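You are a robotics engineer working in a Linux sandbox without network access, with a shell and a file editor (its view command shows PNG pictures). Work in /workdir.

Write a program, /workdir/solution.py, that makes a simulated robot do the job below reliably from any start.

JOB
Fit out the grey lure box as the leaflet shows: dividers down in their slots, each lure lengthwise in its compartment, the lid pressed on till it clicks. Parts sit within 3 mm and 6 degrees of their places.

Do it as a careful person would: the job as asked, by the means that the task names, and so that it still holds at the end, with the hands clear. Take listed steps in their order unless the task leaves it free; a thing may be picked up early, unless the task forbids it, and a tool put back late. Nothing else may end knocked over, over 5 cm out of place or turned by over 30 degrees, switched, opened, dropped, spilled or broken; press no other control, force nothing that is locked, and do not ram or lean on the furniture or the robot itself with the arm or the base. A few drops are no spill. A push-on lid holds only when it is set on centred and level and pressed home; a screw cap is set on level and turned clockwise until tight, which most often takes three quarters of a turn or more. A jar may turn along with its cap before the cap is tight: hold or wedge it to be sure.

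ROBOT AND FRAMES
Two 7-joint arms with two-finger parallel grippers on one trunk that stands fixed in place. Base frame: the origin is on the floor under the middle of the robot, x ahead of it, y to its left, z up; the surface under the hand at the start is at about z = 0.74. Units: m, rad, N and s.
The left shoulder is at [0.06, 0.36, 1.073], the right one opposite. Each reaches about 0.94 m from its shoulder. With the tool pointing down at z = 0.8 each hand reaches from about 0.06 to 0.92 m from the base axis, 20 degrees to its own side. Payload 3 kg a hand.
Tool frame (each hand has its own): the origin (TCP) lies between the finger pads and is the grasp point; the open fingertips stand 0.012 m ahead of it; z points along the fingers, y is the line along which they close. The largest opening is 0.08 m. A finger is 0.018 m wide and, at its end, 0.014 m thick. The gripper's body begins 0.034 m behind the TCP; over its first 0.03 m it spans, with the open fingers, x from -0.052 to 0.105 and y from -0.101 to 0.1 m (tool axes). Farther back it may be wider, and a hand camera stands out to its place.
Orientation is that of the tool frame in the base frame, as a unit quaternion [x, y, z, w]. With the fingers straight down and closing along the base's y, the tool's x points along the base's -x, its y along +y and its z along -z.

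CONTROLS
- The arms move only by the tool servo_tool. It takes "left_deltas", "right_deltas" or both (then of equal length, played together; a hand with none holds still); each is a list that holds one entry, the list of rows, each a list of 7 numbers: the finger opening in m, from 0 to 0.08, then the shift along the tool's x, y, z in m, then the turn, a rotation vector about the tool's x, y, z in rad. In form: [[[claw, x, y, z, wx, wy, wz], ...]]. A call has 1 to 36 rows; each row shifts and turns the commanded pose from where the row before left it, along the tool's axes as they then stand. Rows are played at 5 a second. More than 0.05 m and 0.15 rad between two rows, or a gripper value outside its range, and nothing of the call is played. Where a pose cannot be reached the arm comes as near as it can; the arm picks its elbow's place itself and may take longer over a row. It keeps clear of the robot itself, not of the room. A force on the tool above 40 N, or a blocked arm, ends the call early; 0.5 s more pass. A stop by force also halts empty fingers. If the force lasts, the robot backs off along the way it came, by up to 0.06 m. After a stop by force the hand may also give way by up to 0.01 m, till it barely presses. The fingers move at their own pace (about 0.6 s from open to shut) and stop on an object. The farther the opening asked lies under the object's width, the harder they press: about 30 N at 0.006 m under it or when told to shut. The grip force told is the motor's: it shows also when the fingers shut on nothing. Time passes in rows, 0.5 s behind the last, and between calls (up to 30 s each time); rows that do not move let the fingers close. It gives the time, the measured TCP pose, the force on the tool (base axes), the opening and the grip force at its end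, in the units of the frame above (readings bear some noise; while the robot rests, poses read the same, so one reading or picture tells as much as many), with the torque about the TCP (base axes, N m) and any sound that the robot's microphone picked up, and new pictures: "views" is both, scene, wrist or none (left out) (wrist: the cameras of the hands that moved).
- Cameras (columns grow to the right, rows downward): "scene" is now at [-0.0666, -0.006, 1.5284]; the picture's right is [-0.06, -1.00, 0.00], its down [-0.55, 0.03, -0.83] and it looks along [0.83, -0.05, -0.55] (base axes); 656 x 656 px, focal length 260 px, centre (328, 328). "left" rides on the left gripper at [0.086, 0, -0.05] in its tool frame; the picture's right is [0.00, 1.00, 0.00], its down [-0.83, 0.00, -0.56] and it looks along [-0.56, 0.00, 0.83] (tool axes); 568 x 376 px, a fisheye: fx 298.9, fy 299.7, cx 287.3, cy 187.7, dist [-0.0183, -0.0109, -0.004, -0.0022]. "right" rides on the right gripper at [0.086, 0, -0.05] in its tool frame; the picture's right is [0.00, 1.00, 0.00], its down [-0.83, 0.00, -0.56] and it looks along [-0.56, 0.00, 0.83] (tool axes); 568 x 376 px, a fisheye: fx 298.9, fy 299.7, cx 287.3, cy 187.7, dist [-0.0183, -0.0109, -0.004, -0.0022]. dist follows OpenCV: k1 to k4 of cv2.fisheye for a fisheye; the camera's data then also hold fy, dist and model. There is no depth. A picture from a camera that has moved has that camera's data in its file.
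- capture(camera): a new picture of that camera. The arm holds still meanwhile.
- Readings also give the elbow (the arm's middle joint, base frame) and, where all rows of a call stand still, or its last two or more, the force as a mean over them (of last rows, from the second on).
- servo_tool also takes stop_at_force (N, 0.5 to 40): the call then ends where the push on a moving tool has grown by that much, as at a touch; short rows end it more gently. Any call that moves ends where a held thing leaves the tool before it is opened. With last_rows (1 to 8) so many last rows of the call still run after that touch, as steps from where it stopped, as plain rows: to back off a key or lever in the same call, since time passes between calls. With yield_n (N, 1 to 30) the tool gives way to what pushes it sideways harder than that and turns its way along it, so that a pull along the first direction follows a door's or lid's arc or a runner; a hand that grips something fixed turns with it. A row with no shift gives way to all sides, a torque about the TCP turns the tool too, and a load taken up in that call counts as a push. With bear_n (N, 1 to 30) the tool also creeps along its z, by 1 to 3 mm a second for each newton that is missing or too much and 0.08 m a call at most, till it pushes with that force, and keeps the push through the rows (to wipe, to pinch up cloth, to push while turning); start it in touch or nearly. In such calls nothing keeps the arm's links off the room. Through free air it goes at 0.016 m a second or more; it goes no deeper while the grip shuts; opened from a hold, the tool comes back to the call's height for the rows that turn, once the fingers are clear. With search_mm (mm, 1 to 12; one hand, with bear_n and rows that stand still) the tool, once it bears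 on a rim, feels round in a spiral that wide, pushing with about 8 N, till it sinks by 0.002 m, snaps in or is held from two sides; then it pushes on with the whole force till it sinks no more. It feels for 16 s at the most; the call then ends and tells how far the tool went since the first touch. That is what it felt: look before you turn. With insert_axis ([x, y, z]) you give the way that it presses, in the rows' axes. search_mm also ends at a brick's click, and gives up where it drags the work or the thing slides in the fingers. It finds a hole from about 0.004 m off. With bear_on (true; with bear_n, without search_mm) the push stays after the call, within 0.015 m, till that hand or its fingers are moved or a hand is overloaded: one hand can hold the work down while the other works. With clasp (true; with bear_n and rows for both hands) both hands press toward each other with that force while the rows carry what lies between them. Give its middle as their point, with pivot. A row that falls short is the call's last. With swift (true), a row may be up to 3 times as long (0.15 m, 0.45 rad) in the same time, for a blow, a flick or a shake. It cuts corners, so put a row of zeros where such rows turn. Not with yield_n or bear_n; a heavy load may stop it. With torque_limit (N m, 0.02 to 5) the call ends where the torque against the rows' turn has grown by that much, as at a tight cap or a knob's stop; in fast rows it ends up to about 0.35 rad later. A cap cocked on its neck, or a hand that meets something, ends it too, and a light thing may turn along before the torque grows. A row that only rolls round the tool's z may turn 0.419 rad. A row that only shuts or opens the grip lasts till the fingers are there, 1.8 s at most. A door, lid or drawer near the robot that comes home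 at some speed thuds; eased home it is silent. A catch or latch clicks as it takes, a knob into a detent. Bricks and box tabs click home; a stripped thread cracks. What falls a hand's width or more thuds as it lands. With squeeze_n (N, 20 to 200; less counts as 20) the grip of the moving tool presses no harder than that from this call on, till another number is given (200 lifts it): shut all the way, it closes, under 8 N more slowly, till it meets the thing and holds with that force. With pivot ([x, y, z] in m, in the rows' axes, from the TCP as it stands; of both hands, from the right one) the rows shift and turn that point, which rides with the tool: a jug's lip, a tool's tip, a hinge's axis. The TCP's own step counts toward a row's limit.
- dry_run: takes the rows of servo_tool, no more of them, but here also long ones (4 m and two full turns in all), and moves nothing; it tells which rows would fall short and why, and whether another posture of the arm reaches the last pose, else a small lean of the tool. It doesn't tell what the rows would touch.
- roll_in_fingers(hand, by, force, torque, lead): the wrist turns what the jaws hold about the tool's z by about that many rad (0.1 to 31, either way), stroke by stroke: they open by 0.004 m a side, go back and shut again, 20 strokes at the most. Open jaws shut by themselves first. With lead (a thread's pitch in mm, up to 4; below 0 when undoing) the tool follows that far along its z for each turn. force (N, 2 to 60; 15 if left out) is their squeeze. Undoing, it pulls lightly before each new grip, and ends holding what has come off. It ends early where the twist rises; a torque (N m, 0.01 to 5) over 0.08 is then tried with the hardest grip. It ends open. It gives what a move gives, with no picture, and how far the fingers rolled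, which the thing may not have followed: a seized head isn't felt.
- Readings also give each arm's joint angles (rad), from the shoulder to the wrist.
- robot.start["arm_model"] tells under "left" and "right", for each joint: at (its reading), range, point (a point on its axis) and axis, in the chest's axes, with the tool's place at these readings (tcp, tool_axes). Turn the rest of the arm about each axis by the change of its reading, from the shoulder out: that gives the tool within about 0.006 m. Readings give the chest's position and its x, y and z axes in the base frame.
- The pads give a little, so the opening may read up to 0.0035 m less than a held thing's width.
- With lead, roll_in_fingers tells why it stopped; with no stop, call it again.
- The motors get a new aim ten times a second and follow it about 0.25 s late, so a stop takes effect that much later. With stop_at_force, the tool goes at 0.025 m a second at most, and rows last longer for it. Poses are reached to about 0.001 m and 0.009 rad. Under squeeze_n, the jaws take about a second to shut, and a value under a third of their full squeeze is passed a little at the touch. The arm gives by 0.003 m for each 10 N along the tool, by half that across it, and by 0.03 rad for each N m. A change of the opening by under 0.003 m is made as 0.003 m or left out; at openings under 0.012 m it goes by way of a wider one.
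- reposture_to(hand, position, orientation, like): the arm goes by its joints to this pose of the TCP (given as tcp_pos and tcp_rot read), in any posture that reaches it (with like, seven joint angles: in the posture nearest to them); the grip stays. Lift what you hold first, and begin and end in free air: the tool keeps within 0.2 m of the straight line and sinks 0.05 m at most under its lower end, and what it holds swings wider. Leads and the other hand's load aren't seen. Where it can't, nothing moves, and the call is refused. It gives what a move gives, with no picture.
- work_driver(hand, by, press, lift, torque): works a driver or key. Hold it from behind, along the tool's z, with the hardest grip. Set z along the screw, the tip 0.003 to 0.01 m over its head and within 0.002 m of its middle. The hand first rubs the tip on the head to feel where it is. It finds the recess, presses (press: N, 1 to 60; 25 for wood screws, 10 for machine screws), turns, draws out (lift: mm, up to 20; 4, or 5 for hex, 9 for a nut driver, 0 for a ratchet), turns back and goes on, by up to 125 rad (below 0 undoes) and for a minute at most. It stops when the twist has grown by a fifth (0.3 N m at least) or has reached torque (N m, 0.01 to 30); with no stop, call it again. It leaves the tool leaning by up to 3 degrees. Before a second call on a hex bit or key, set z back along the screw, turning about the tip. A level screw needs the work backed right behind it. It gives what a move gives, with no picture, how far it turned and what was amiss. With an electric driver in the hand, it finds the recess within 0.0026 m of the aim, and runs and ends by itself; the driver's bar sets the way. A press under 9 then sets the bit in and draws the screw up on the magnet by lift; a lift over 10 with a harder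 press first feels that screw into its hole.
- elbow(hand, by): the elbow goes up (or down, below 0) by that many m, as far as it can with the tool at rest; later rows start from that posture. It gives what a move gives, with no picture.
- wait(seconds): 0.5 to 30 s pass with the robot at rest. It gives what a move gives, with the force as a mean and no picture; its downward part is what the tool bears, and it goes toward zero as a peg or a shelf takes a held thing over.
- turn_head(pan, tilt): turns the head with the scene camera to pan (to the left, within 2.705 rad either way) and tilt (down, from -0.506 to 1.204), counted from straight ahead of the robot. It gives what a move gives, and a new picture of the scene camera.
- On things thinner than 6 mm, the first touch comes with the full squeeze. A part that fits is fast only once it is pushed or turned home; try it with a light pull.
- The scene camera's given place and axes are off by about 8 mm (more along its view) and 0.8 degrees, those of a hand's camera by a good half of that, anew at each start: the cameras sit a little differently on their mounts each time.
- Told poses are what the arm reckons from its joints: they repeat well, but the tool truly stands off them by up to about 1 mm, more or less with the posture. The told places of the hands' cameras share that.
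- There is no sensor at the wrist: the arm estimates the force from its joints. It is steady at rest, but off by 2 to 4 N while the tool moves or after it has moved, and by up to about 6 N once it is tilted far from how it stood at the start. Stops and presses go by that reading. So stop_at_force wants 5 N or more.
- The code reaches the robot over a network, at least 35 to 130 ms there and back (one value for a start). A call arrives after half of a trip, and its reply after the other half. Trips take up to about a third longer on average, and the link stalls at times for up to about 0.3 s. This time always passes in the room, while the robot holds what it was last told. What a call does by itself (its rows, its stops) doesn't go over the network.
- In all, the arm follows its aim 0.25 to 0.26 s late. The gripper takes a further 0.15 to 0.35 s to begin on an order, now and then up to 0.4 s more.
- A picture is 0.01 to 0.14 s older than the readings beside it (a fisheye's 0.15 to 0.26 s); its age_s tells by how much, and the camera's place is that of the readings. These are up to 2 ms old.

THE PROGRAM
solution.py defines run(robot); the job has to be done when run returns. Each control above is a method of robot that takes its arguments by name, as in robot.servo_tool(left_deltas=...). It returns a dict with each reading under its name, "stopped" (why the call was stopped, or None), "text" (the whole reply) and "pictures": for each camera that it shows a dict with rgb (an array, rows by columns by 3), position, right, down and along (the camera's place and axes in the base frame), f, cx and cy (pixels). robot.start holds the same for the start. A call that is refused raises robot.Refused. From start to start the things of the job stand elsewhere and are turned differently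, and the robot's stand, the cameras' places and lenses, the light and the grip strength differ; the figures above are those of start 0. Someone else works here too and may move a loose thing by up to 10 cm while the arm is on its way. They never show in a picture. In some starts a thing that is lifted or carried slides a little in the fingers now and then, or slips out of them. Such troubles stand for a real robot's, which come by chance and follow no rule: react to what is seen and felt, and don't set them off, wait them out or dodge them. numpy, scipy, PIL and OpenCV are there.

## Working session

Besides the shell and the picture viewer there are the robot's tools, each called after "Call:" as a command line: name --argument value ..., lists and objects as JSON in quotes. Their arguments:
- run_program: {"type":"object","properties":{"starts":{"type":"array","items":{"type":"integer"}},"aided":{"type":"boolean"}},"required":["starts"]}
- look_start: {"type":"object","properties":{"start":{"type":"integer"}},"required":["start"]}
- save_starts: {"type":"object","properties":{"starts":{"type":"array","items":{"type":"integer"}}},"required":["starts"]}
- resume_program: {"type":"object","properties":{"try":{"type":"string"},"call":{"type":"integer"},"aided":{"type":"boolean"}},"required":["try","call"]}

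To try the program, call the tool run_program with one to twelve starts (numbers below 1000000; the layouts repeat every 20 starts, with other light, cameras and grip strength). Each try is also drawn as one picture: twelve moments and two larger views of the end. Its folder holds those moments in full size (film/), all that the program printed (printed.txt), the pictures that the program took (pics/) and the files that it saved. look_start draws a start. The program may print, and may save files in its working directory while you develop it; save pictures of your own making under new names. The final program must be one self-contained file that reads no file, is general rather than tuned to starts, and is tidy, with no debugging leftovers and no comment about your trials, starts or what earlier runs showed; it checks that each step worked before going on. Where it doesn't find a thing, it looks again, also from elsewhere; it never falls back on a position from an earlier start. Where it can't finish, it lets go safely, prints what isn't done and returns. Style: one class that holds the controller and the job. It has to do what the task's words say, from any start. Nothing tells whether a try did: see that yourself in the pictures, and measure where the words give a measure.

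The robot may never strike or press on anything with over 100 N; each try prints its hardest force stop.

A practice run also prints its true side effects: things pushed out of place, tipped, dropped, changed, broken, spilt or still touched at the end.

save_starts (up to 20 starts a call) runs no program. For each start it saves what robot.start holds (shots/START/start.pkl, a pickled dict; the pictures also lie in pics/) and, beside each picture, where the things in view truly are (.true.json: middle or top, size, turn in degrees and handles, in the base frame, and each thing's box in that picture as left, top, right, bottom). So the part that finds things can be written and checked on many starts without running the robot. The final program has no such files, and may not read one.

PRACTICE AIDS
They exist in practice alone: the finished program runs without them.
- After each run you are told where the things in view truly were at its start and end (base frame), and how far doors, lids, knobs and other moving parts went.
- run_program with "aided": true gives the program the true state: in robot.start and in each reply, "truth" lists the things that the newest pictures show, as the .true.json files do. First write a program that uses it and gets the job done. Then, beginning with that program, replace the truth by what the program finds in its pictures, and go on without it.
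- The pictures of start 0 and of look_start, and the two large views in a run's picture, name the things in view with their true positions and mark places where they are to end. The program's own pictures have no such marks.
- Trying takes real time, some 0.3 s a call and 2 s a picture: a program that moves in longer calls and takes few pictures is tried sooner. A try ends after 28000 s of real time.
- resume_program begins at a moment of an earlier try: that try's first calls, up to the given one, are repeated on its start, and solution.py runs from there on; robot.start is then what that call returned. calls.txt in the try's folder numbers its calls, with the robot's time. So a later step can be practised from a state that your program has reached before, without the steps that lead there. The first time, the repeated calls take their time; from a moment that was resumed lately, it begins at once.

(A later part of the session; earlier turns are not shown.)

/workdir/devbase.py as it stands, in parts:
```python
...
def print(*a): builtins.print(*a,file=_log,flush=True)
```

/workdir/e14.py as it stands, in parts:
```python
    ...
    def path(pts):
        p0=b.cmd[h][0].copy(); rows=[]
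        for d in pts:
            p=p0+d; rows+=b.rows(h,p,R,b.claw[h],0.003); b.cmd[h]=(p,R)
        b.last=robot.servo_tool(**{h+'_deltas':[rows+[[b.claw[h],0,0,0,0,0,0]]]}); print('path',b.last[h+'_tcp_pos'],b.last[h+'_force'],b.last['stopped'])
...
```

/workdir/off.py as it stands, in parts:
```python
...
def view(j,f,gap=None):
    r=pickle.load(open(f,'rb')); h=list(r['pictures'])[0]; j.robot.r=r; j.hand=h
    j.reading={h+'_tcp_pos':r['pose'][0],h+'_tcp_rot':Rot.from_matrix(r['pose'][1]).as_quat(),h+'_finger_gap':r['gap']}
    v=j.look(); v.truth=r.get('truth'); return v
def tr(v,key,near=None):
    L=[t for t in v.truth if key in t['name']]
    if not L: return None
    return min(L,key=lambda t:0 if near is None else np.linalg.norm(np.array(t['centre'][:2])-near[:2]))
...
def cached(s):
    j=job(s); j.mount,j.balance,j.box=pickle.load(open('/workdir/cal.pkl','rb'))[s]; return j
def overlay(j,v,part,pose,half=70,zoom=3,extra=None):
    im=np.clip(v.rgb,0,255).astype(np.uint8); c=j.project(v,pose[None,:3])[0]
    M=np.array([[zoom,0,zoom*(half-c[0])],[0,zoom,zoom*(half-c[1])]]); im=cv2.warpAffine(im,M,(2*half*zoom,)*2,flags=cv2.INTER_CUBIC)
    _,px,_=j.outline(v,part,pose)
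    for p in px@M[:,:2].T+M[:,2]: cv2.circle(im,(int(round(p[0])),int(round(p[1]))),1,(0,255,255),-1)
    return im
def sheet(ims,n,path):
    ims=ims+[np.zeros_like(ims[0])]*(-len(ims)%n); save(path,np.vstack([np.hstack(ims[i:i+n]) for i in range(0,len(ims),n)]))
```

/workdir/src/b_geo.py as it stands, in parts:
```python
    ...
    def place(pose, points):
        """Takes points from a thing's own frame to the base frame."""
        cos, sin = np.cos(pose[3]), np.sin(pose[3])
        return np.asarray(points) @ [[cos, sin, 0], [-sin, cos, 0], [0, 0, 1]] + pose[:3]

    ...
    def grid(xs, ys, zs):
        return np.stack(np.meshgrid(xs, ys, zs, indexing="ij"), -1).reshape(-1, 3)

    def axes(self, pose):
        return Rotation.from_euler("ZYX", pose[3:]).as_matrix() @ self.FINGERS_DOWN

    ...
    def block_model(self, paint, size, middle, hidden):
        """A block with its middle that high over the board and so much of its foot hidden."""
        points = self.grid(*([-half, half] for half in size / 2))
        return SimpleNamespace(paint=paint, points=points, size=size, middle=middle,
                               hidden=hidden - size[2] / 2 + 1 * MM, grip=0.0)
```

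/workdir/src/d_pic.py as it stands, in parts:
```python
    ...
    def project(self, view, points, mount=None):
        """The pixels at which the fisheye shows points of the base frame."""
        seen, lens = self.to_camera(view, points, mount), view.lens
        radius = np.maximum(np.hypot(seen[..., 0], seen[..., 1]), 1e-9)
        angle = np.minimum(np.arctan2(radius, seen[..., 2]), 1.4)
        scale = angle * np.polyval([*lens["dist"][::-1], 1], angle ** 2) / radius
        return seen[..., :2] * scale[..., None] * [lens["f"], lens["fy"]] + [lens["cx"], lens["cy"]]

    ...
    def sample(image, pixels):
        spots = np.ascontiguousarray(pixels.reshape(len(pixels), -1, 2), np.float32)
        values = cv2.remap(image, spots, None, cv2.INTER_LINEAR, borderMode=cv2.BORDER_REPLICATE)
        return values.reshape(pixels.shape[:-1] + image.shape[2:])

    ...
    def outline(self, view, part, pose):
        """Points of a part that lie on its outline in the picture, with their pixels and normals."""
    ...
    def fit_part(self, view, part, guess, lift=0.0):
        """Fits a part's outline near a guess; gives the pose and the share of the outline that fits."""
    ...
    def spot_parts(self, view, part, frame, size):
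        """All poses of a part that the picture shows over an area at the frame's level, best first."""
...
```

View /workdir/v/o.png

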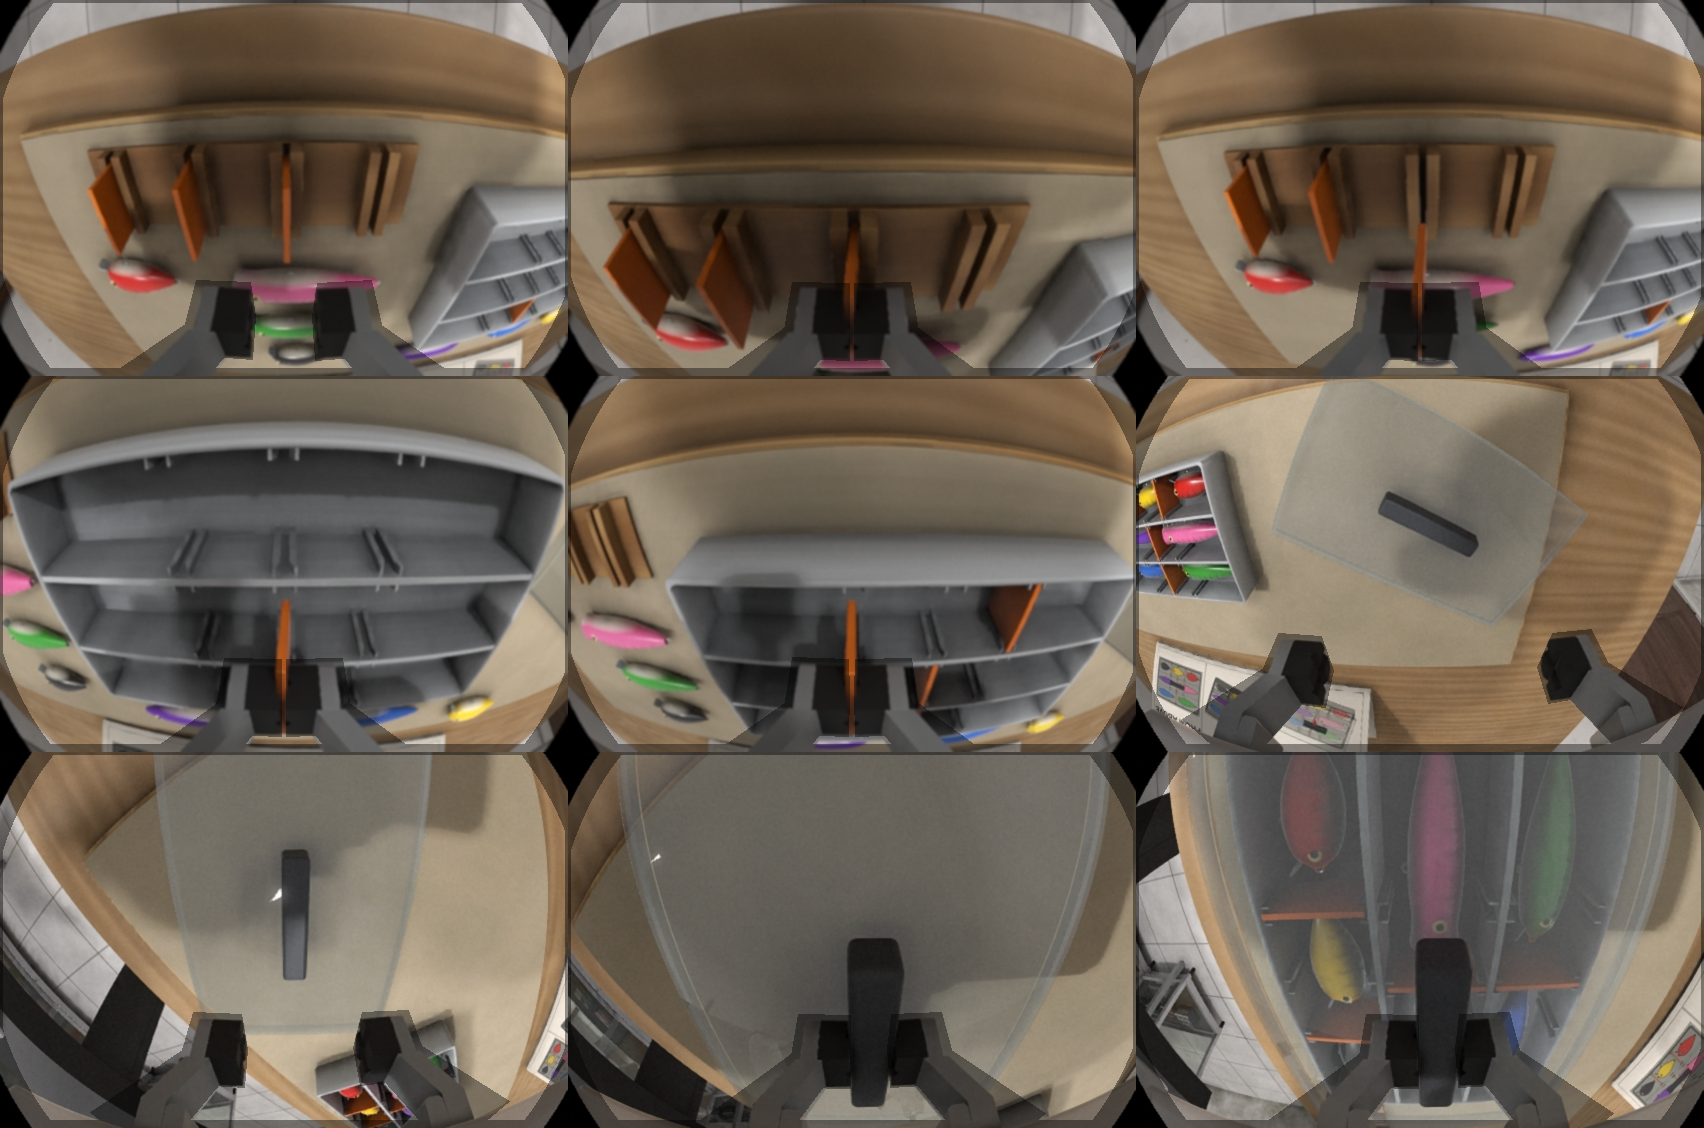

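```bash
cd /workdir && cat > t13.py <<'E'
from off import *
import os,time
def f(F,t): return [(round(float(sh),2),np.round((p[:3]-t)*1000,1).tolist(),round(float(np.degrees(p[3])),1),round(float(c),2)) for sh,p,c in F]
ims=[]
for s in (0,1,2,5,10,14):
    j=cached(s); b=j.box-[0,0,0.034,0]
    for n in ('cal_right0','cal_left0','div0_above','div2_above'):
        v=view(j,f'runs/006_start{s}/{n}.pkl'); F=j.spot_parts(v,j.parts['divider'],b+[0,-0.2,0,0],(0.4,0.5)); F.sort(key=lambda a:-a[1][1])
        print(s,n,f(F,b[:3]+[-0.067,-0.165,0.0175]))
        if s==5 and F: ims.append(overlay(j,v,j.parts['divider'],F[-1][1],50,4))
    for n in ('cal_left0','lid_far','lid_above','lid_shut'):
        v=view(j,f'runs/006_start{s}/{n}.pkl'); t=tr(v,'clear'); F=j.spot_parts(v,j.parts['lid'],b+[0,0.2,0,0],(0.4,0.6))
        print(s,n,t and t['yaw'],t and f(F,np.array(t['centre'])+[0,0,0.005]))
        if s in(5,10) and F: ims.append(overlay(j,v,j.parts['lid'],F[0][1],100,2))
sheet(ims,4,'v/o.png')
E
python3 t13.py
```

```text
0 cal_right0 [(0.87, [-0.7, 0.8, 0.0], 178.6, 0.75), (0.81, [0.8, -41.6, 0.0], -1.1, 0.73), (0.82, [0.9, -83.7, 0.0], 178.8, 0.73), (0.74, [2.0, -125.1, 0.0], 178.8, 0.68)]
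0 cal_left0 [(0.92, [-1.9, 0.3, 0.0], -0.9, 0.77), (0.92, [-1.9, -42.1, 0.0], 179.1, 0.78), (0.39, [14.6, -66.1, -0.0], 82.2, 0.36), (0.93, [-1.7, -84.4, 0.0], 178.9, 0.78), (0.92, [-1.9, -127.0, 0.0], 178.7, 0.78)]
0 div0_above [(0.75, [-1.5, -0.0, 0.0], 180.9, 0.66), (0.77, [-1.3, -42.4, 0.0], -0.6, 0.63), (0.61, [-0.1, -86.2, 0.0], -2.2, 0.57), (0.75, [-1.2, -126.1, 0.0], 173.9, 0.79)]
0 div2_above [(0.58, [85.0, 183.5, 0.0], 71.1, 0.39), (0.27, [133.2, 183.0, 0.0], 58.0, 0.15), (0.75, [-0.6, -83.6, 0.0], 1.2, 0.57), (0.8, [-0.7, -126.3, 0.0], 179.0, 0.64)]
0 cal_left0 61.0 [(0.97, [-0.8, -1.1, -0.0], 61.9, 0.78), (0.37, [103.8, -194.5, 0.0], 91.6, 0.35), (0.22, [58.6, -369.6, 0.0], 193.2, 0.23)]
0 lid_far 61.0 [(0.92, [66.3, -360.5, -0.0], -89.2, 0.68), (0.87, [-1.7, -0.2, -0.0], 241.4, 0.72), (0.84, [24.4, -332.4, -0.0], 271.3, 0.38), (0.77, [24.1, -234.7, -0.0], -90.6, 0.52), (0.69, [19.8, -167.9, -0.0], 180.2, 0.16), (0.68, [66.0, -231.4, -0.0], 89.4, 0.57), (0.53, [-21.4, -281.5, 0.0], 96.5, 0.43), (0.42, [-26.5, -207.3, -0.0], 103.1, 0.32)]
0 lid_above 61.0 [(0.88, [0.6, 0.7, -0.0], 61.0, 0.74), (0.62, [-17.5, -313.5, -0.0], 93.0, 0.69), (0.52, [-21.3, -245.8, -0.0], 83.5, 0.54), (0.41, [-180.3, -154.0, -0.0], 69.8, 0.22), (0.37, [-41.5, -152.5, 0.0], 51.4, 0.13), (0.24, [-54.3, -214.1, 0.0], 261.0, 0.11), (0.19, [56.5, -145.4, 0.0], -77.0, 0.09)]
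0 lid_shut 61.0 [(0.66, [-100.8, 58.6, -0.0], 89.9, 0.37), (0.45, [-1.0, -0.6, -0.0], 62.3, 0.47)]
1 cal_right0 [(0.76, [-1.9, 0.5, 0.0], 186.4, 0.77), (0.9, [-1.2, -40.2, 0.0], -0.5, 0.77), (0.91, [-0.7, -82.0, 0.0], -0.7, 0.77), (0.87, [-0.4, -123.8, 0.0], -0.5, 0.77)]
1 cal_left0 [(0.86, [-1.1, 1.8, 0.0], -1.3, 0.76), (0.85, [-1.2, -40.5, 0.0], 178.4, 0.76), (0.86, [-0.6, -82.5, 0.0], 178.7, 0.75), (0.83, [-1.0, -124.2, 0.0], -1.9, 0.76)]
1 div0_above [(0.62, [0.5, 0.4, 0.0], 0.4, 0.64), (0.72, [0.1, -42.8, 0.0], 179.1, 0.65), (0.91, [-2.0, -83.6, 0.0], -2.9, 0.77), (0.83, [-1.0, -126.0, 0.0], 175.5, 0.8)]
1 div2_above [(0.3, [126.5, 183.0, 0.0], 259.1, 0.26), (0.45, [79.0, 178.5, 0.0], 261.9, 0.42), (0.67, [-1.0, -84.4, 0.0], -0.7, 0.61), (0.71, [1.1, -126.8, 0.0], 1.6, 0.58)]
1 cal_left0 104.0 [(0.85, [-1.0, 0.1, 0.0], -76.8, 0.79), (0.35, [123.4, -264.1, 0.0], 273.4, 0.33)]
1 lid_far 104.0 [(0.85, [-1.4, -0.4, -0.0], 104.0, 0.72), (0.85, [44.5, -310.3, 0.0], -89.3, 0.67), (0.7, [87.9, -307.7, 0.0], -90.5, 0.66), (0.51, [-5.7, -287.3, -0.0], 82.4, 0.54), (0.18, [7.7, -226.7, 0.0], 28.3, 0.12)]
1 lid_above 104.0 [(0.79, [-0.3, 1.3, -0.0], 104.0, 0.63)]
1 lid_shut 104.0 [(0.59, [0.7, -1.6, -0.0], 104.3, 0.64), (0.43, [-130.4, -34.1, 0.0], 230.7, 0.16)]
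2 cal_right0 [(0.82, [-3.3, 1.1, 0.0], 0.7, 0.75), (0.82, [-3.4, -40.6, 0.0], -2.0, 0.74), (0.82, [-1.8, -83.1, 0.0], -1.4, 0.73), (0.69, [-4.7, -124.2, 0.0], -0.9, 0.67)]
2 cal_left0 [(0.85, [-1.0, 1.3, 0.0], 179.4, 0.78), (0.88, [-0.5, -41.1, 0.0], -0.9, 0.76), (0.88, [-0.0, -83.2, 0.0], 179.0, 0.75), (0.88, [0.4, -125.5, 0.0], -1.3, 0.76)]
2 div0_above [(0.77, [0.7, -0.6, 0.0], -0.7, 0.59), (0.76, [-0.4, -43.1, 0.0], -0.7, 0.59), (0.65, [-1.0, -85.7, 0.0], -2.1, 0.76), (0.75, [-1.3, -127.1, 0.0], 175.0, 0.78)]
2 div2_above [(0.5, [82.7, 184.6, 0.0], 87.1, 0.46), (0.31, [128.8, 181.2, 0.0], 73.5, 0.26), (0.75, [-0.0, -84.2, 0.0], -0.8, 0.53), (0.79, [-0.5, -126.4, 0.0], 178.4, 0.64)]
2 cal_left0 -14.0 [(0.92, [-2.2, -0.3, 0.0], -13.4, 0.8), (0.76, [-106.4, -12.6, 0.0], 90.4, 0.39), (0.59, [58.5, -342.4, 0.0], 0.1, 0.47)]
2 lid_far -14.0 [(0.88, [-1.0, -0.3, -0.0], 166.1, 0.63), (0.79, [29.2, -195.1, -0.0], 90.1, 0.59), (0.72, [-11.1, -246.1, -0.0], -86.2, 0.54), (0.63, [77.2, -290.2, -0.0], 89.3, 0.39), (0.62, [-17.2, -172.2, -0.0], -89.8, 0.49), (0.54, [32.8, -299.4, -0.0], -98.4, 0.14), (0.42, [66.5, -211.8, -0.0], -62.9, 0.33)]
2 lid_above -14.0 [(0.79, [31.7, -335.2, -0.0], -90.2, 0.31), (0.78, [-1.2, 0.2, -0.0], -13.5, 0.75), (0.76, [31.0, -196.3, 0.0], 89.9, 0.62), (0.69, [80.4, -207.4, -0.0], -89.6, 0.59), (0.67, [-10.4, -247.5, -0.0], 93.0, 0.48), (0.64, [81.4, -300.3, 0.0], 89.4, 0.37), (0.63, [-16.4, -203.7, -0.0], -89.8, 0.35), (0.02, [3.1, -122.5, -0.0], 198.0, 0.06)]
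2 lid_shut -14.0 [(0.77, [1.9, -0.5, -0.0], -13.3, 0.77), (0.5, [47.9, -244.0, 0.0], 90.8, 0.19), (0.33, [110.2, -231.5, 0.0], 10.4, 0.33)]
5 cal_right0 [(0.81, [-2.0, -0.4, 0.0], 184.4, 0.74), (0.76, [-1.7, -43.4, 0.0], 183.4, 0.71), (0.78, [-2.6, -86.1, 0.0], 181.8, 0.66), (0.88, [-2.1, -122.7, 0.0], 179.7, 0.77)]
5 cal_left0 [(0.92, [-0.7, -0.2, 0.0], -1.1, 0.77), (0.91, [-0.9, -42.6, 0.0], 179.0, 0.77), (0.95, [-0.5, -85.0, 0.0], -0.9, 0.77), (0.93, [-0.4, -127.6, 0.0], -1.0, 0.79)]
5 div0_above [(0.72, [1.2, 0.9, 0.0], 180.9, 0.7), (0.68, [1.2, -42.7, 0.0], -0.7, 0.63), (0.8, [0.4, -84.8, 0.0], 179.1, 0.79), (0.88, [1.1, -127.4, 0.0], -2.0, 0.8)]
5 div2_above [(0.55, [87.4, 183.3, 0.0], 71.1, 0.5), (0.37, [129.6, 182.6, 0.0], 73.5, 0.3), (0.75, [0.5, -83.5, 0.0], 0.7, 0.69), (0.74, [0.1, -126.9, 0.0], -1.1, 0.68)]
5 cal_left0 114.0 [(0.9, [-1.4, -3.1, 0.0], -66.6, 0.8)]
5 lid_far 114.0 [(0.91, [112.0, -404.0, -0.0], -88.2, 0.63), (0.88, [-1.2, -0.6, -0.0], -65.9, 0.76), (0.8, [62.3, -272.1, 0.0], 90.3, 0.68), (0.71, [111.5, -277.6, 0.0], -90.3, 0.67), (0.67, [61.9, -368.7, -0.0], 84.1, 0.33), (0.57, [16.0, -249.3, -0.0], 90.4, 0.49), (0.52, [14.8, -331.7, -0.0], 258.2, 0.53), (0.27, [23.1, -210.9, 0.0], 254.8, 0.34)]
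5 lid_above 114.0 [(0.89, [-1.8, 0.8, -0.0], 113.8, 0.65), (0.47, [-107.5, -368.2, 0.0], 257.1, 0.45), (0.37, [62.0, -264.7, -0.0], 115.1, 0.25), (0.28, [82.3, -193.6, -0.0], 127.4, 0.19)]
5 lid_shut 114.0 [(0.82, [-0.5, -0.3, -0.0], -66.2, 0.66)]
10 cal_right0 [(0.86, [-2.0, -2.7, 0.0], 2.3, 0.76), (0.8, [-1.5, -44.2, 0.0], 189.0, 0.75), (0.82, [-1.1, -87.9, 0.0], 181.3, 0.68), (0.88, [-1.0, -125.4, 0.0], 179.9, 0.77)]
10 cal_left0 [(0.93, [0.1, -0.2, 0.0], 179.6, 0.76), (0.93, [0.3, -42.7, 0.0], -0.9, 0.76), (0.94, [0.8, -85.1, 0.0], -1.0, 0.77), (0.92, [1.4, -127.5, 0.0], 179.7, 0.78)]
10 div0_above [(0.6, [0.7, -0.5, 0.0], 180.2, 0.7), (0.71, [1.2, -43.6, 0.0], 179.7, 0.65), (0.82, [1.0, -86.1, 0.0], 0.4, 0.8), (0.91, [1.1, -127.9, 0.0], -1.8, 0.8)]
10 div2_above [(0.3, [126.4, 184.6, 0.0], 260.5, 0.2), (0.45, [80.6, 183.0, 0.0], -96.0, 0.31), (0.77, [0.9, -84.1, 0.0], 0.4, 0.7), (0.72, [1.1, -127.8, 0.0], 179.4, 0.68)]
10 cal_left0 171.0 [(0.9, [-3.1, -1.0, 0.0], -8.8, 0.79), (0.47, [51.7, -262.2, 0.0], -1.7, 0.18), (0.4, [42.9, -232.1, 0.0], -76.8, 0.04), (0.36, [122.5, -151.1, 0.0], 271.7, 0.36), (0.31, [63.1, -334.0, 0.0], 180.1, 0.5), (0.29, [20.6, -327.3, -0.0], 193.4, 0.22), (0.17, [-19.7, -198.8, 0.0], -64.3, 0.09)]
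10 lid_far 171.0 [(0.92, [-0.3, -0.5, -0.0], -8.6, 0.77), (0.85, [41.5, -314.5, -0.0], -90.2, 0.41), (0.83, [90.3, -170.0, -0.0], -89.2, 0.52), (0.69, [0.1, -161.7, -0.0], -86.6, 0.52), (0.66, [46.0, -192.7, 0.0], -91.2, 0.53), (0.59, [90.3, -280.2, 0.0], -90.2, 0.31), (0.52, [-8.3, -236.6, -0.0], 110.0, 0.39), (0.48, [-4.4, -312.0, -0.0], 76.8, 0.19), (0.4, [78.9, -202.5, -0.0], 118.0, 0.33), (0.33, [82.7, -327.2, 0.0], 247.2, 0.45), (0.2, [8.9, -124.0, 0.0], 246.4, 0.22)]
10 lid_above 171.0 [(0.97, [43.1, -319.7, -0.0], 269.9, 0.33), (0.82, [-0.2, 0.3, -0.0], 171.3, 0.74), (0.66, [-0.5, -158.4, -0.0], 92.4, 0.36), (0.63, [1.0, -232.4, 0.0], 92.1, 0.46), (0.59, [94.0, -287.1, 0.0], 90.2, 0.27), (0.57, [45.4, -189.8, -0.0], 87.6, 0.56), (0.47, [83.6, -205.4, -0.0], 112.9, 0.42), (0.35, [87.9, -161.3, 0.0], 107.3, 0.28), (0.21, [4.5, -125.2, 0.0], 254.8, 0.2)]
10 lid_shut 171.0 [(0.8, [3.2, -0.3, -0.0], 171.0, 0.77), (0.66, [57.9, -222.6, 0.0], -90.6, 0.14), (0.07, [-1.1, -99.3, -0.0], 184.6, 0.07)]
14 cal_right0 [(0.81, [-1.0, -0.9, 0.0], 186.4, 0.76), (0.9, [-1.7, -41.3, 0.0], 178.7, 0.76), (0.91, [-1.3, -83.3, 0.0], 178.5, 0.76), (0.87, [-1.6, -125.4, 0.0], 178.4, 0.77)]
14 cal_left0 [(0.9, [-1.5, 2.3, 0.0], -0.9, 0.76), (0.91, [-1.6, -39.7, 0.0], 178.8, 0.76), (0.93, [-1.2, -81.6, 0.0], 179.3, 0.77), (0.91, [-1.0, -123.7, 0.0], -0.6, 0.78)]
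14 div0_above [(0.67, [-1.3, 1.0, 0.0], 180.2, 0.78), (0.66, [-2.2, -41.2, 0.0], 178.6, 0.64), (0.78, [-1.9, -83.3, 0.0], -1.0, 0.79), (0.8, [-1.8, -124.7, 0.0], -3.7, 0.8)]
14 div2_above [(0.31, [130.2, 183.2, 0.0], 252.0, 0.19), (0.6, [69.0, 179.3, 0.0], -56.6, 0.33), (0.05, [-9.3, 0.9, -0.0], -59.1, 0.02), (0.77, [-0.3, -84.5, 0.0], 179.3, 0.65), (0.76, [-0.8, -126.6, 0.0], -1.2, 0.69)]
14 cal_left0 99.0 [(0.9, [-3.0, 0.0, -0.0], -81.3, 0.79), (0.59, [89.6, -346.8, -0.0], 0.2, 0.44), (0.5, [146.8, -178.0, 0.0], 91.8, 0.47), (0.34, [44.8, -343.7, -0.0], 191.3, 0.37)]
14 lid_far 99.0 [(0.86, [-2.5, 0.4, -0.0], 99.4, 0.72), (0.81, [63.9, -327.3, 0.0], -90.0, 0.38), (0.77, [112.1, -329.2, -0.0], 90.8, 0.56), (0.74, [112.4, -208.0, 0.0], 91.7, 0.62), (0.73, [20.3, -311.6, -0.0], 82.0, 0.37), (0.69, [67.8, -203.8, 0.0], 87.5, 0.63), (0.68, [22.1, -170.3, -0.0], 91.4, 0.43), (0.63, [58.1, -137.8, -0.0], 180.1, 0.09), (0.56, [21.9, -250.7, -0.0], 99.2, 0.44)]
14 lid_above 99.0 [(0.79, [-1.3, 2.1, -0.0], -80.7, 0.66), (0.65, [111.0, -236.1, -0.0], 109.1, 0.45), (0.52, [25.6, -183.5, 0.0], -90.3, 0.57), (0.51, [-15.4, -181.5, 0.0], 92.3, 0.38), (0.33, [60.7, -212.5, -0.0], -74.9, 0.45), (0.23, [-121.2, 8.3, 0.0], 86.4, 0.18), (0.15, [20.1, -127.6, -0.0], 225.2, 0.15)]
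14 lid_shut 99.0 [(0.59, [-0.7, -2.5, 0.0], -81.0, 0.57), (0.44, [-118.0, -7.9, 0.0], 180.2, 0.22)]
```

View /workdir/v/o.png

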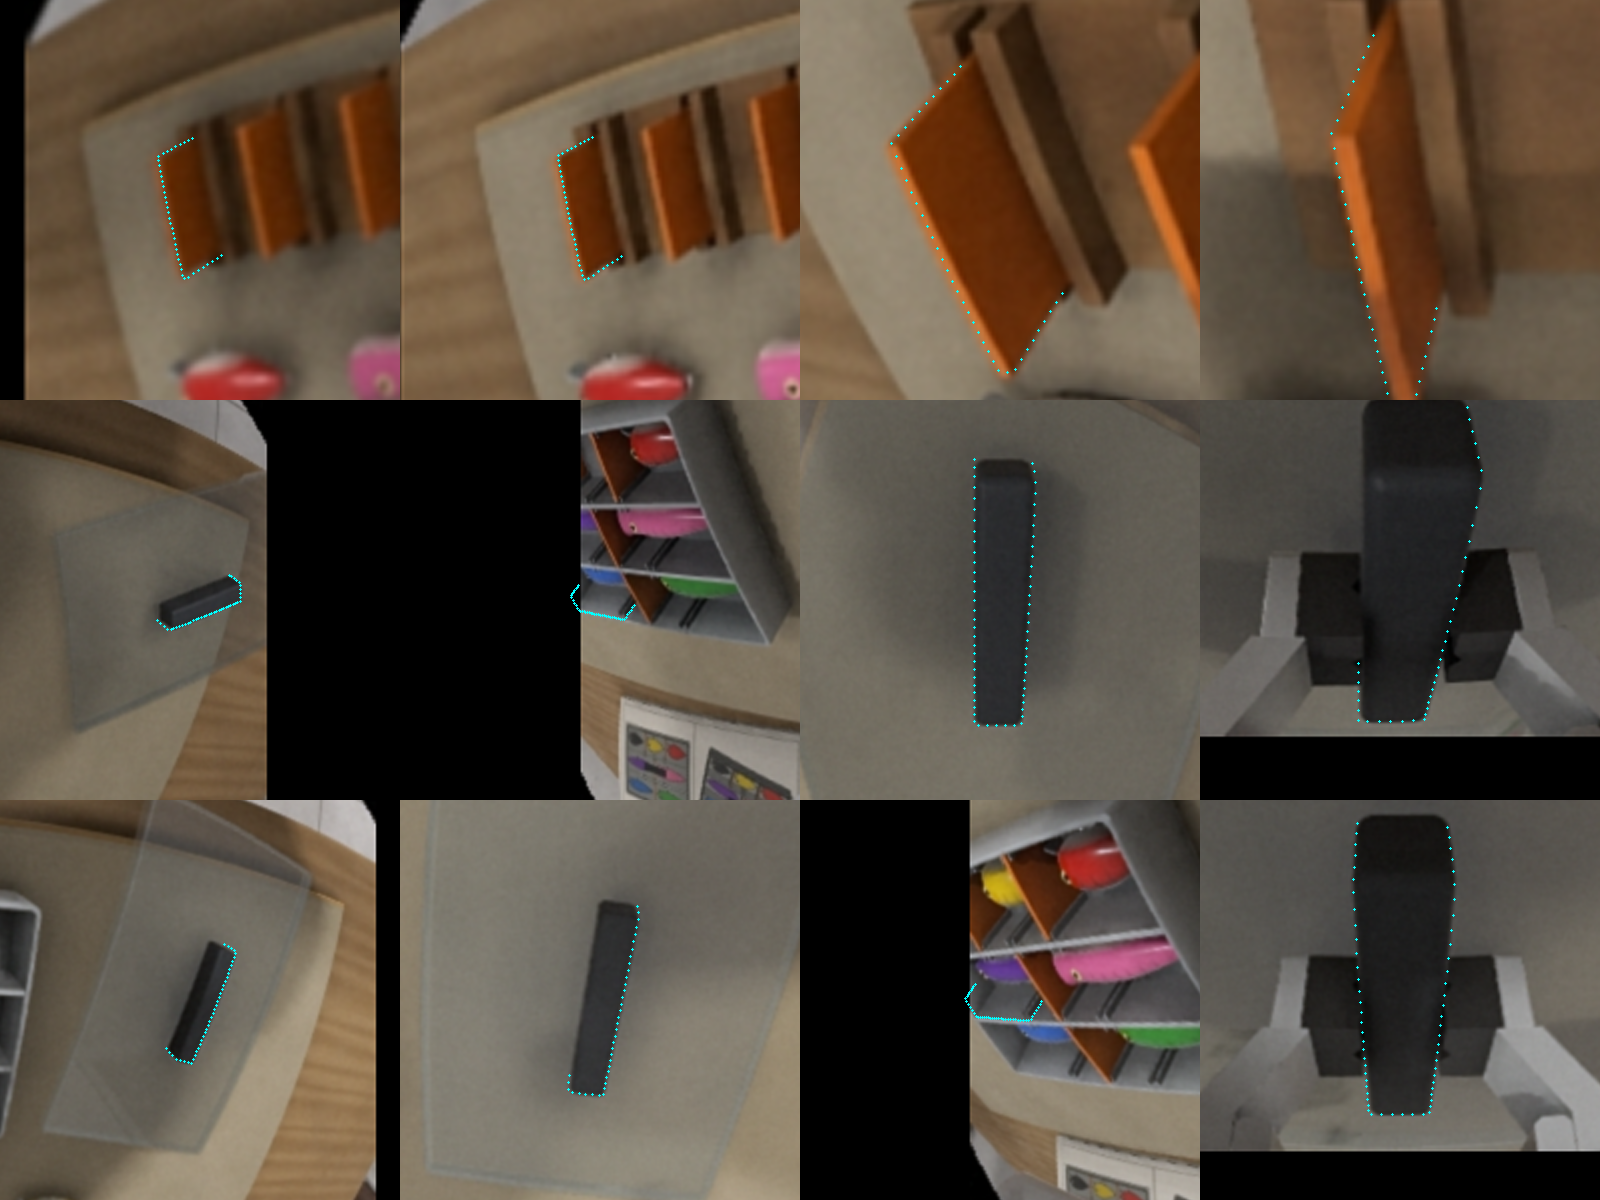

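```bash
cd /workdir && cat > t14.py <<'E'
from off import *
from scipy.optimize import least_squares
D=[]
for s in (0,1,2,5,10,14):
    j=cached(s)
    for n in ('lid_far','lid_above','lid_shut'):
        v=view(j,f'runs/006_start{s}/{n}.pkl'); t=tr(v,'clear'); D.append((j,v,np.r_[t['centre'][:2],0.772,np.radians(t['yaw'])],n))
for L,W,H,top in ((76,14,16,26),(76,14,18,26),(76,14,20,26),(76,14,22,26),(78,14,18,26),(80,14,18,26),(74,14,18,26),(76,14,14,26),(76,13,16,26),(76,14,16,25),(75,13.5,16,25.5)):
    E=[]
    for j,v,p,n in D:
        part=j.block_model('black',np.array([L,W,H])*MM,(top-H/2)*MM,-1); g=p.copy(); g[2]=0.754+part.middle
        q,sh=j.fit_part(v,part,g); d=(q-g)[:3]@j.axes(v.pose); E.append([d[0]*1000,d[1]*1000,np.degrees(q[3]-g[3]),sh])
    E=np.array(E).reshape(6,3,4); print(L,W,H,top,'mean',E.mean(0).ravel(),'\n             std',E.std(0).ravel())
E
python3 t14.py
cat > t15.py <<'E'
from off import *
import os
ims=[]
for s in (0,2,5,10):
    j=cached(s)
    for n in j.LURES:
        o=[]
        for k in ('shut','held','over'):
            f=f'runs/006_start{s}/{n}0_{k}.pkl'
            if not os.path.exists(f) or n=='yellow': continue
            v=view(j,f); t=tr(v,n)
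            if t is None: continue
            g=np.r_[t['centre'],-np.pi/2]; q,sh=j.fit_part(v,j.parts[n],g+[0.002,0.002,0,0]); 
            o.append((k,np.round((q-g)[:3]*1000,1).tolist(),round(float(np.degrees(q[3]-g[3])),1),round(float(sh),2)))
            if s==2 and k!='held': ims.append(overlay(j,v,j.parts[n],q,130,1))
        print(s,n,v.hand[0],o)
sheet(ims,6,'v/o.png')
E
python3 t15.py
```

```text
76 14 16 26 mean [-0.03  0.09  1.5   0.59 -0.23 -0.32  0.16  0.79 -1.57 -0.29 -0.1   0.69] 
             std [0.91 0.27 1.49 0.06 0.53 0.6  0.21 0.04 0.61 0.38 0.39 0.07]
76 14 18 26 mean [-0.54  0.05  1.89  0.53 -1.01 -0.32  0.08  0.78 -3.07 -0.21 -0.04  0.68] 
             std [1.04 0.25 2.21 0.08 0.58 0.6  0.18 0.04 0.62 0.29 0.56 0.06]
76 14 20 26 mean [-1.13  0.04  0.76  0.52 -1.76 -0.31  0.11  0.78 -3.   -0.26 -0.19  0.59] 
             std [1.36 0.48 2.27 0.08 0.6  0.6  0.19 0.04 1.12 0.41 0.56 0.07]
76 14 22 26 mean [-0.75 -0.11  0.78  0.48 -2.42 -0.32  0.09  0.78 -2.34 -0.12  0.1   0.54] 
             std [1.94 0.36 2.75 0.09 0.63 0.61 0.21 0.03 0.54 0.32 0.52 0.05]
78 14 18 26 mean [-1.25 -0.37  1.94  0.48 -2.08 -0.31  0.11  0.76 -3.08 -0.33 -0.03  0.59] 
             std [1.35 0.71 2.28 0.11 0.56 0.6  0.19 0.03 1.13 0.42 0.37 0.05]
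80 14 18 26 mean [-1.82 -0.79  1.94  0.46 -3.07 -0.31  0.1   0.75 -4.3  -0.09  0.1   0.63] 
             std [1.65 1.42 2.2  0.11 0.57 0.6  0.18 0.03 1.32 0.33 0.55 0.07]
74 14 18 26 mean [ 0.9   0.14  0.59  0.6   0.   -0.31  0.13  0.85 -2.11 -0.2  -0.03  0.75] 
             std [1.27 0.29 0.48 0.07 0.58 0.6  0.19 0.04 0.65 0.29 0.55 0.04]
76 14 14 26 mean [ 0.41  0.06  0.73  0.71  0.47 -0.32  0.15  0.82 -0.11 -0.12  0.29  0.65] 
             std [0.71 0.26 0.61 0.04 0.51 0.6  0.22 0.04 0.58 0.37 0.23 0.02]
76 13 16 26 mean [-0.03  0.08  0.66  0.79 -0.19 -0.32  0.15  0.85 -1.52 -0.2   0.18  0.78] 
             std [0.89 0.25 0.51 0.09 0.53 0.62 0.16 0.04 0.61 0.35 0.26 0.01]
76 14 16 25 mean [-0.47  0.1   1.38  0.62 -0.54 -0.3   0.14  0.85 -2.38 -0.16  0.06  0.8 ] 
             std [0.85 0.26 1.33 0.07 0.55 0.6  0.2  0.04 0.62 0.37 0.3  0.05]
75 13.5 16 25.5 mean [ 0.05  0.07  0.79  0.74  0.07 -0.31  0.13  0.94 -1.46 -0.16  0.12  0.84] 
             std [0.73 0.27 0.82 0.09 0.55 0.61 0.18 0.01 0.61 0.37 0.2  0.03]
0 green r [('shut', [-0.8, 1.3, 0.0], 0.9, 0.63), ('held', [-1.5, 0.5, 0.0], 0.3, 0.71), ('over', [-1.4, 1.2, 0.0], 1.0, 0.6)]
0 pink r [('shut', [-0.5, 0.6, 0.0], -0.2, 0.51), ('held', [-1.3, -0.1, 0.0], 0.3, 0.66), ('over', [-1.4, -0.2, 0.0], -0.1, 0.48)]
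0 red r [('shut', [-2.3, 2.1, 0.0], 4.6, 0.49), ('held', [-1.5, 0.5, 0.0], 4.5, 0.47), ('over', [-1.5, 0.4, 0.0], 6.1, 0.51)]
0 black r [('shut', [0.4, 1.9, 0.0], -5.9, 0.6), ('held', [-1.7, 1.5, 0.0], 6.7, 0.51), ('over', [-0.5, 0.0, 0.0], 0.4, 0.44)]
0 purple r [('shut', [-1.1, -0.2, 0.0], 0.3, 0.57), ('held', [-0.9, 0.0, 0.0], -0.1, 0.64), ('over', [-0.9, -0.4, 0.0], -0.4, 0.59)]
0 blue l [('shut', [0.2, -1.0, 0.0], -0.1, 0.65), ('held', [0.0, -1.8, 0.0], -0.1, 0.71), ('over', [-0.4, -0.4, 0.0], 0.4, 0.6)]
0 yellow l []
2 green r [('shut', [0.1, 0.9, 0.0], -0.2, 0.75), ('held', [-0.1, 1.3, 0.0], -0.3, 0.78), ('over', [-1.0, 0.4, 0.0], 0.0, 0.79)]
2 pink r [('shut', [-0.1, -0.5, 0.0], -0.4, 0.63), ('held', [-1.0, 0.7, 0.0], -0.3, 0.69), ('over', [-0.4, -0.9, 0.0], -0.1, 0.62)]
2 red r [('shut', [-1.2, 1.5, 0.0], 2.9, 0.52), ('held', [-0.4, 1.8, 0.0], -0.0, 0.48), ('over', [-0.0, 1.6, 0.0], -1.6, 0.52)]
2 black r [('shut', [0.3, 1.6, 0.0], -5.1, 0.67), ('held', [-1.1, 1.0, 0.0], 1.5, 0.55), ('over', [0.1, 0.4, 0.0], -0.6, 0.58)]
2 purple r [('shut', [-0.6, -0.2, 0.0], -0.2, 0.69), ('held', [-1.0, 0.3, 0.0], -0.1, 0.73), ('over', [-1.0, 0.7, 0.0], 0.0, 0.68)]
2 blue l [('shut', [-0.9, -1.7, 0.0], -0.5, 0.6), ('held', [-1.0, -3.6, 0.0], 0.8, 0.54), ('over', [-0.5, 0.1, 0.0], 0.9, 0.56)]
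2 yellow l []
5 green l [('shut', [-0.5, -1.1, 0.0], -0.3, 0.59), ('held', [-0.3, -1.3, 0.0], -0.0, 0.62), ('over', [0.2, -2.0, 0.0], -0.6, 0.6)]
5 pink l [('shut', [0.2, -0.1, 0.0], -0.1, 0.51), ('held', [0.0, -0.9, 0.0], 0.1, 0.56), ('over', [0.2, -0.9, 0.0], -0.6, 0.51)]
5 red l [('shut', [0.7, 5.2, 0.0], -6.4, 0.4), ('held', [0.3, -0.5, 0.0], 0.8, 0.55), ('over', [-0.4, -0.7, 0.0], -0.8, 0.5)]
5 black r [('shut', [1.4, 2.2, 0.0], -5.1, 0.57), ('held', [-0.5, 1.4, 0.0], 5.6, 0.5), ('over', [0.3, 2.2, 0.0], 0.8, 0.44)]
5 purple l [('shut', [0.5, -1.5, 0.0], 0.3, 0.67), ('held', [-0.3, -0.8, 0.0], 0.4, 0.72), ('over', [0.2, -1.3, 0.0], 0.2, 0.65)]
5 blue l [('shut', [0.0, -0.8, 0.0], 0.3, 0.62), ('held', [-0.3, -0.7, 0.0], 0.1, 0.64), ('over', [-0.6, -0.1, 0.0], 0.7, 0.59)]
5 yellow l []
10 green l [('shut', [-0.9, -2.2, 0.0], -0.9, 0.58), ('held', [-0.8, -2.6, 0.0], -0.4, 0.63), ('over', [0.3, -1.8, 0.0], 0.0, 0.61)]
10 pink l [('shut', [0.1, -0.7, 0.0], 0.3, 0.43), ('held', [-0.3, -2.7, 0.0], 0.7, 0.59), ('over', [-0.2, 1.2, 0.0], 0.8, 0.55)]
10 red r [('shut', [-1.3, 2.1, 0.0], 4.1, 0.53), ('held', [-1.7, 0.8, 0.0], 3.9, 0.53), ('over', [-1.5, 0.2, 0.0], 2.5, 0.49)]
10 black r [('shut', [-1.6, 1.6, 0.0], 4.5, 0.44), ('held', [-1.3, 1.2, 0.0], 5.3, 0.55), ('over', [0.2, 0.3, 0.0], -3.2, 0.5)]
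10 purple l [('shut', [0.1, -2.2, 0.0], 0.7, 0.59), ('held', [0.0, -2.1, 0.0], 0.5, 0.63), ('over', [-0.5, -1.7, 0.0], 0.5, 0.6)]
10 blue l [('shut', [-0.0, -1.8, 0.0], 0.0, 0.64), ('held', [-0.2, -2.1, 0.0], -0.0, 0.67), ('over', [-1.1, -1.5, 0.0], 0.2, 0.6)]
10 yellow l []
```

View /workdir/v/o.png

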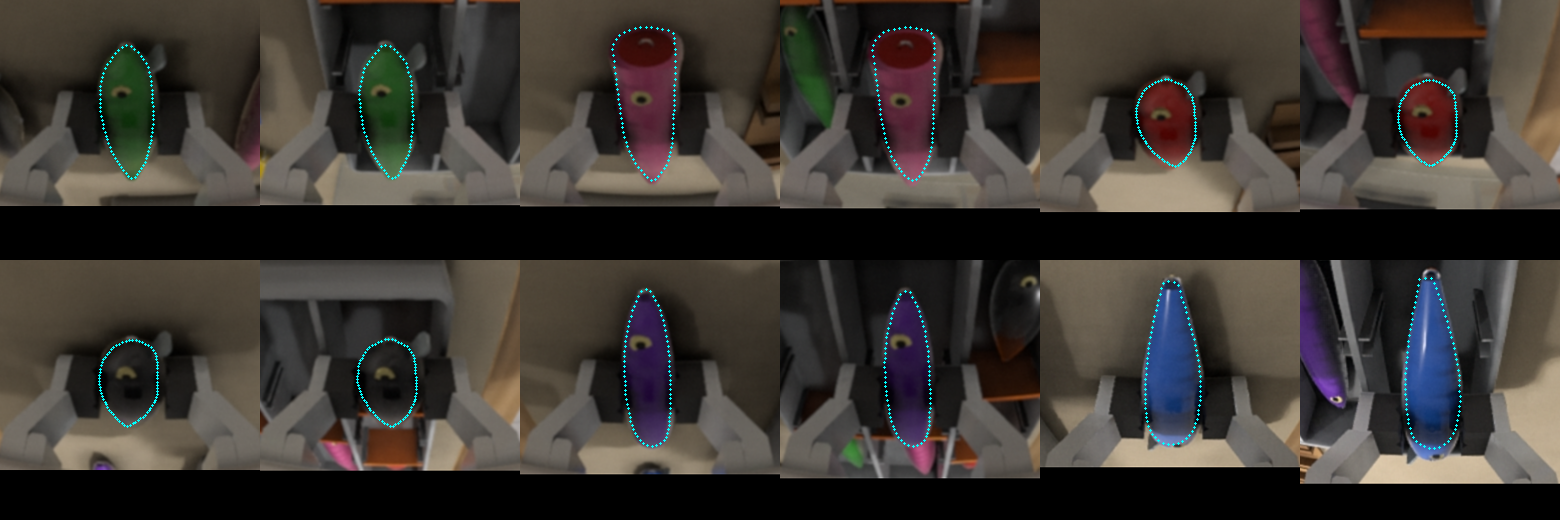

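```bash
cd /workdir && sed -i 's/for L,W,H,top in .*/for L,W,H,top in ((75,13,14,25),(75,13,14,25.5),(76,13,14,25),(75,13,15,25.5),(75,13.2,14,25.5),(75,13,13.5,25.2)):/' t14.py && python3 t14.py; cat > t16.py <<'E'
from off import *
import os,time
def search(j,view,part,target,cap=0.05):
    shade=np.log(view.rgb.max(-1)+8)
    grad=np.dstack([cv2.Sobel(shade,cv2.CV_32F,*d)/8 for d in ((1,0),(0,1))])
    shifts=j.grid(np.arange(-12,12.1)*MM,np.arange(-12,12.1)*MM,[0])
    best=[]
    for turn in np.arange(-30,30.1,3)*DEG:
        pose=target+[0,0,0,turn]
        points,_,normals=j.outline(view,part,pose)
        px=j.project(view,j.place(pose,points)+shifts[:,None])
        g=j.sample(grad,px); a=np.abs((g*normals).sum(-1)); b=np.abs((g*normals[:,::-1]*[1,-1]).sum(-1))
        sc=np.tanh(np.maximum(a-b,0)/cap).mean(1)
        best.append((sc.max(),pose+np.r_[shifts[sc.argmax()],0]))
    return max(best,key=lambda b:b[0])
ims=[]
for s in (0,1,2,5,10,14):
    j=cached(s)
    for f in ('black0_done','full','yellow0_done','purple0_done'):
        v=view(j,f'runs/006_start{s}/{f}.pkl'); t=tr(v,'black')
        if t is None: continue
        g=np.r_[t['centre'],-np.pi/2]; t0=time.time()
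        sc,q=search(j,v,j.parts['black'],g+[0.003,-0.002,0,0.1])
        print(s,f,round(sc,2),(q-g)*[1000,1000,1000,57.3],round(time.time()-t0,2))
        ims.append(np.clip(overlay(j,v,j.parts['black'],q,60,2)*1.8,0,255).astype(np.uint8))
sheet(ims,6,'v/o.png')
E
python3 t16.py
```

```text
75 13 14 25 mean [ 0.15  0.1   0.21  0.97  0.32 -0.32  0.16  0.87 -0.29 -0.16  0.12  0.65] 
             std [0.69 0.28 0.13 0.01 0.53 0.61 0.14 0.05 0.58 0.4  0.15 0.03]
75 13 14 25.5 mean [ 0.41  0.09  0.22  0.96  0.55 -0.32  0.16  0.89  0.09 -0.19  0.17  0.72] 
             std [0.69 0.27 0.12 0.02 0.54 0.61 0.14 0.04 0.56 0.36 0.2  0.04]
76 13 14 25 mean [ 0.05  0.08  0.23  0.95  0.07 -0.31  0.17  0.88 -0.8  -0.19  0.2   0.67] 
             std [0.75 0.25 0.11 0.02 0.54 0.62 0.14 0.04 0.57 0.36 0.21 0.03]
75 13 15 25.5 mean [ 0.18  0.11  0.22  0.92  0.33 -0.33  0.15  0.89 -0.69 -0.19  0.23  0.72] 
             std [0.67 0.28 0.11 0.04 0.55 0.62 0.15 0.04 0.6  0.38 0.27 0.04]
75 13.2 14 25.5 mean [ 0.4   0.1   0.23  0.94  0.54 -0.32  0.15  0.93  0.08 -0.16  0.13  0.79] 
             std [0.69 0.27 0.12 0.02 0.54 0.61 0.16 0.03 0.55 0.37 0.15 0.03]
75 13 13.5 25.2 mean [ 0.36  0.09  0.22  0.97  0.51 -0.32  0.16  0.88  0.24 -0.19  0.16  0.68] 
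             std [0.69 0.27 0.12 0.01 0.57 0.61 0.14 0.05 0.57 0.39 0.1  0.03]
0 black0_done 0.83 [-1.    0.    0.    2.73] 0.1
0 full 0.89 [-1.   -2.    0.   -0.27] 0.1
0 yellow0_done 0.8 [ 1.   -4.    0.   -0.27] 0.09
0 purple0_done 0.79 [0.   2.   0.   2.73] 0.1
1 black0_done 0.88 [-1.    1.    0.    2.73] 0.1
1 full 0.84 [ 0.   -2.    0.   -0.27] 0.1
1 yellow0_done 0.75 [ 1.   -3.    0.   -0.27] 0.09
1 purple0_done 0.81 [-1.   -3.    0.   -3.27] 0.09
2 black0_done 0.79 [-1.    0.    0.    2.73] 0.1
2 full 0.91 [-1.   -2.    0.   -0.27] 0.09
2 yellow0_done 0.71 [ 2.   -6.    0.   -0.27] 0.1
2 purple0_done 0.76 [-2.    4.    0.   -3.27] 0.1
5 black0_done 0.85 [-1.    2.    0.    2.73] 0.09
5 full 0.88 [ 0.   -4.    0.   -0.27] 0.09
5 yellow0_done 0.8 [ 1.   -2.    0.   -0.27] 0.09
5 purple0_done 0.84 [-1.   -2.    0.   -0.27] 0.1
10 black0_done 0.8 [-1.   -1.    0.   -0.27] 0.1
10 full 0.87 [ 1.   -5.    0.   -0.27] 0.09
10 yellow0_done 0.77 [ 2.   -5.    0.   -0.27] 0.1
10 purple0_done 0.8 [ 0.   -4.    0.   -3.27] 0.1
14 black0_done 0.8 [-1.    1.    0.   -0.27] 0.09
14 full 0.88 [-2.   -1.    0.   -0.27] 0.09Traceback (most recent call last):
  File "/workdir/t16.py", line 20, in <module>
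    v=view(j,f'runs/006_start{s}/{f}.pkl'); t=tr(v,'black')
  File "/workdir/off.py", line 12, in view
    r=pickle.load(open(f,'rb')); h=list(r['pictures'])[0]; j.robot.r=r; j.hand=h
                  ~~~~^^^^^^^^
FileNotFoundError: [Errno 2] No such file or directory: 'runs/006_start14/yellow0_done.pkl'
```

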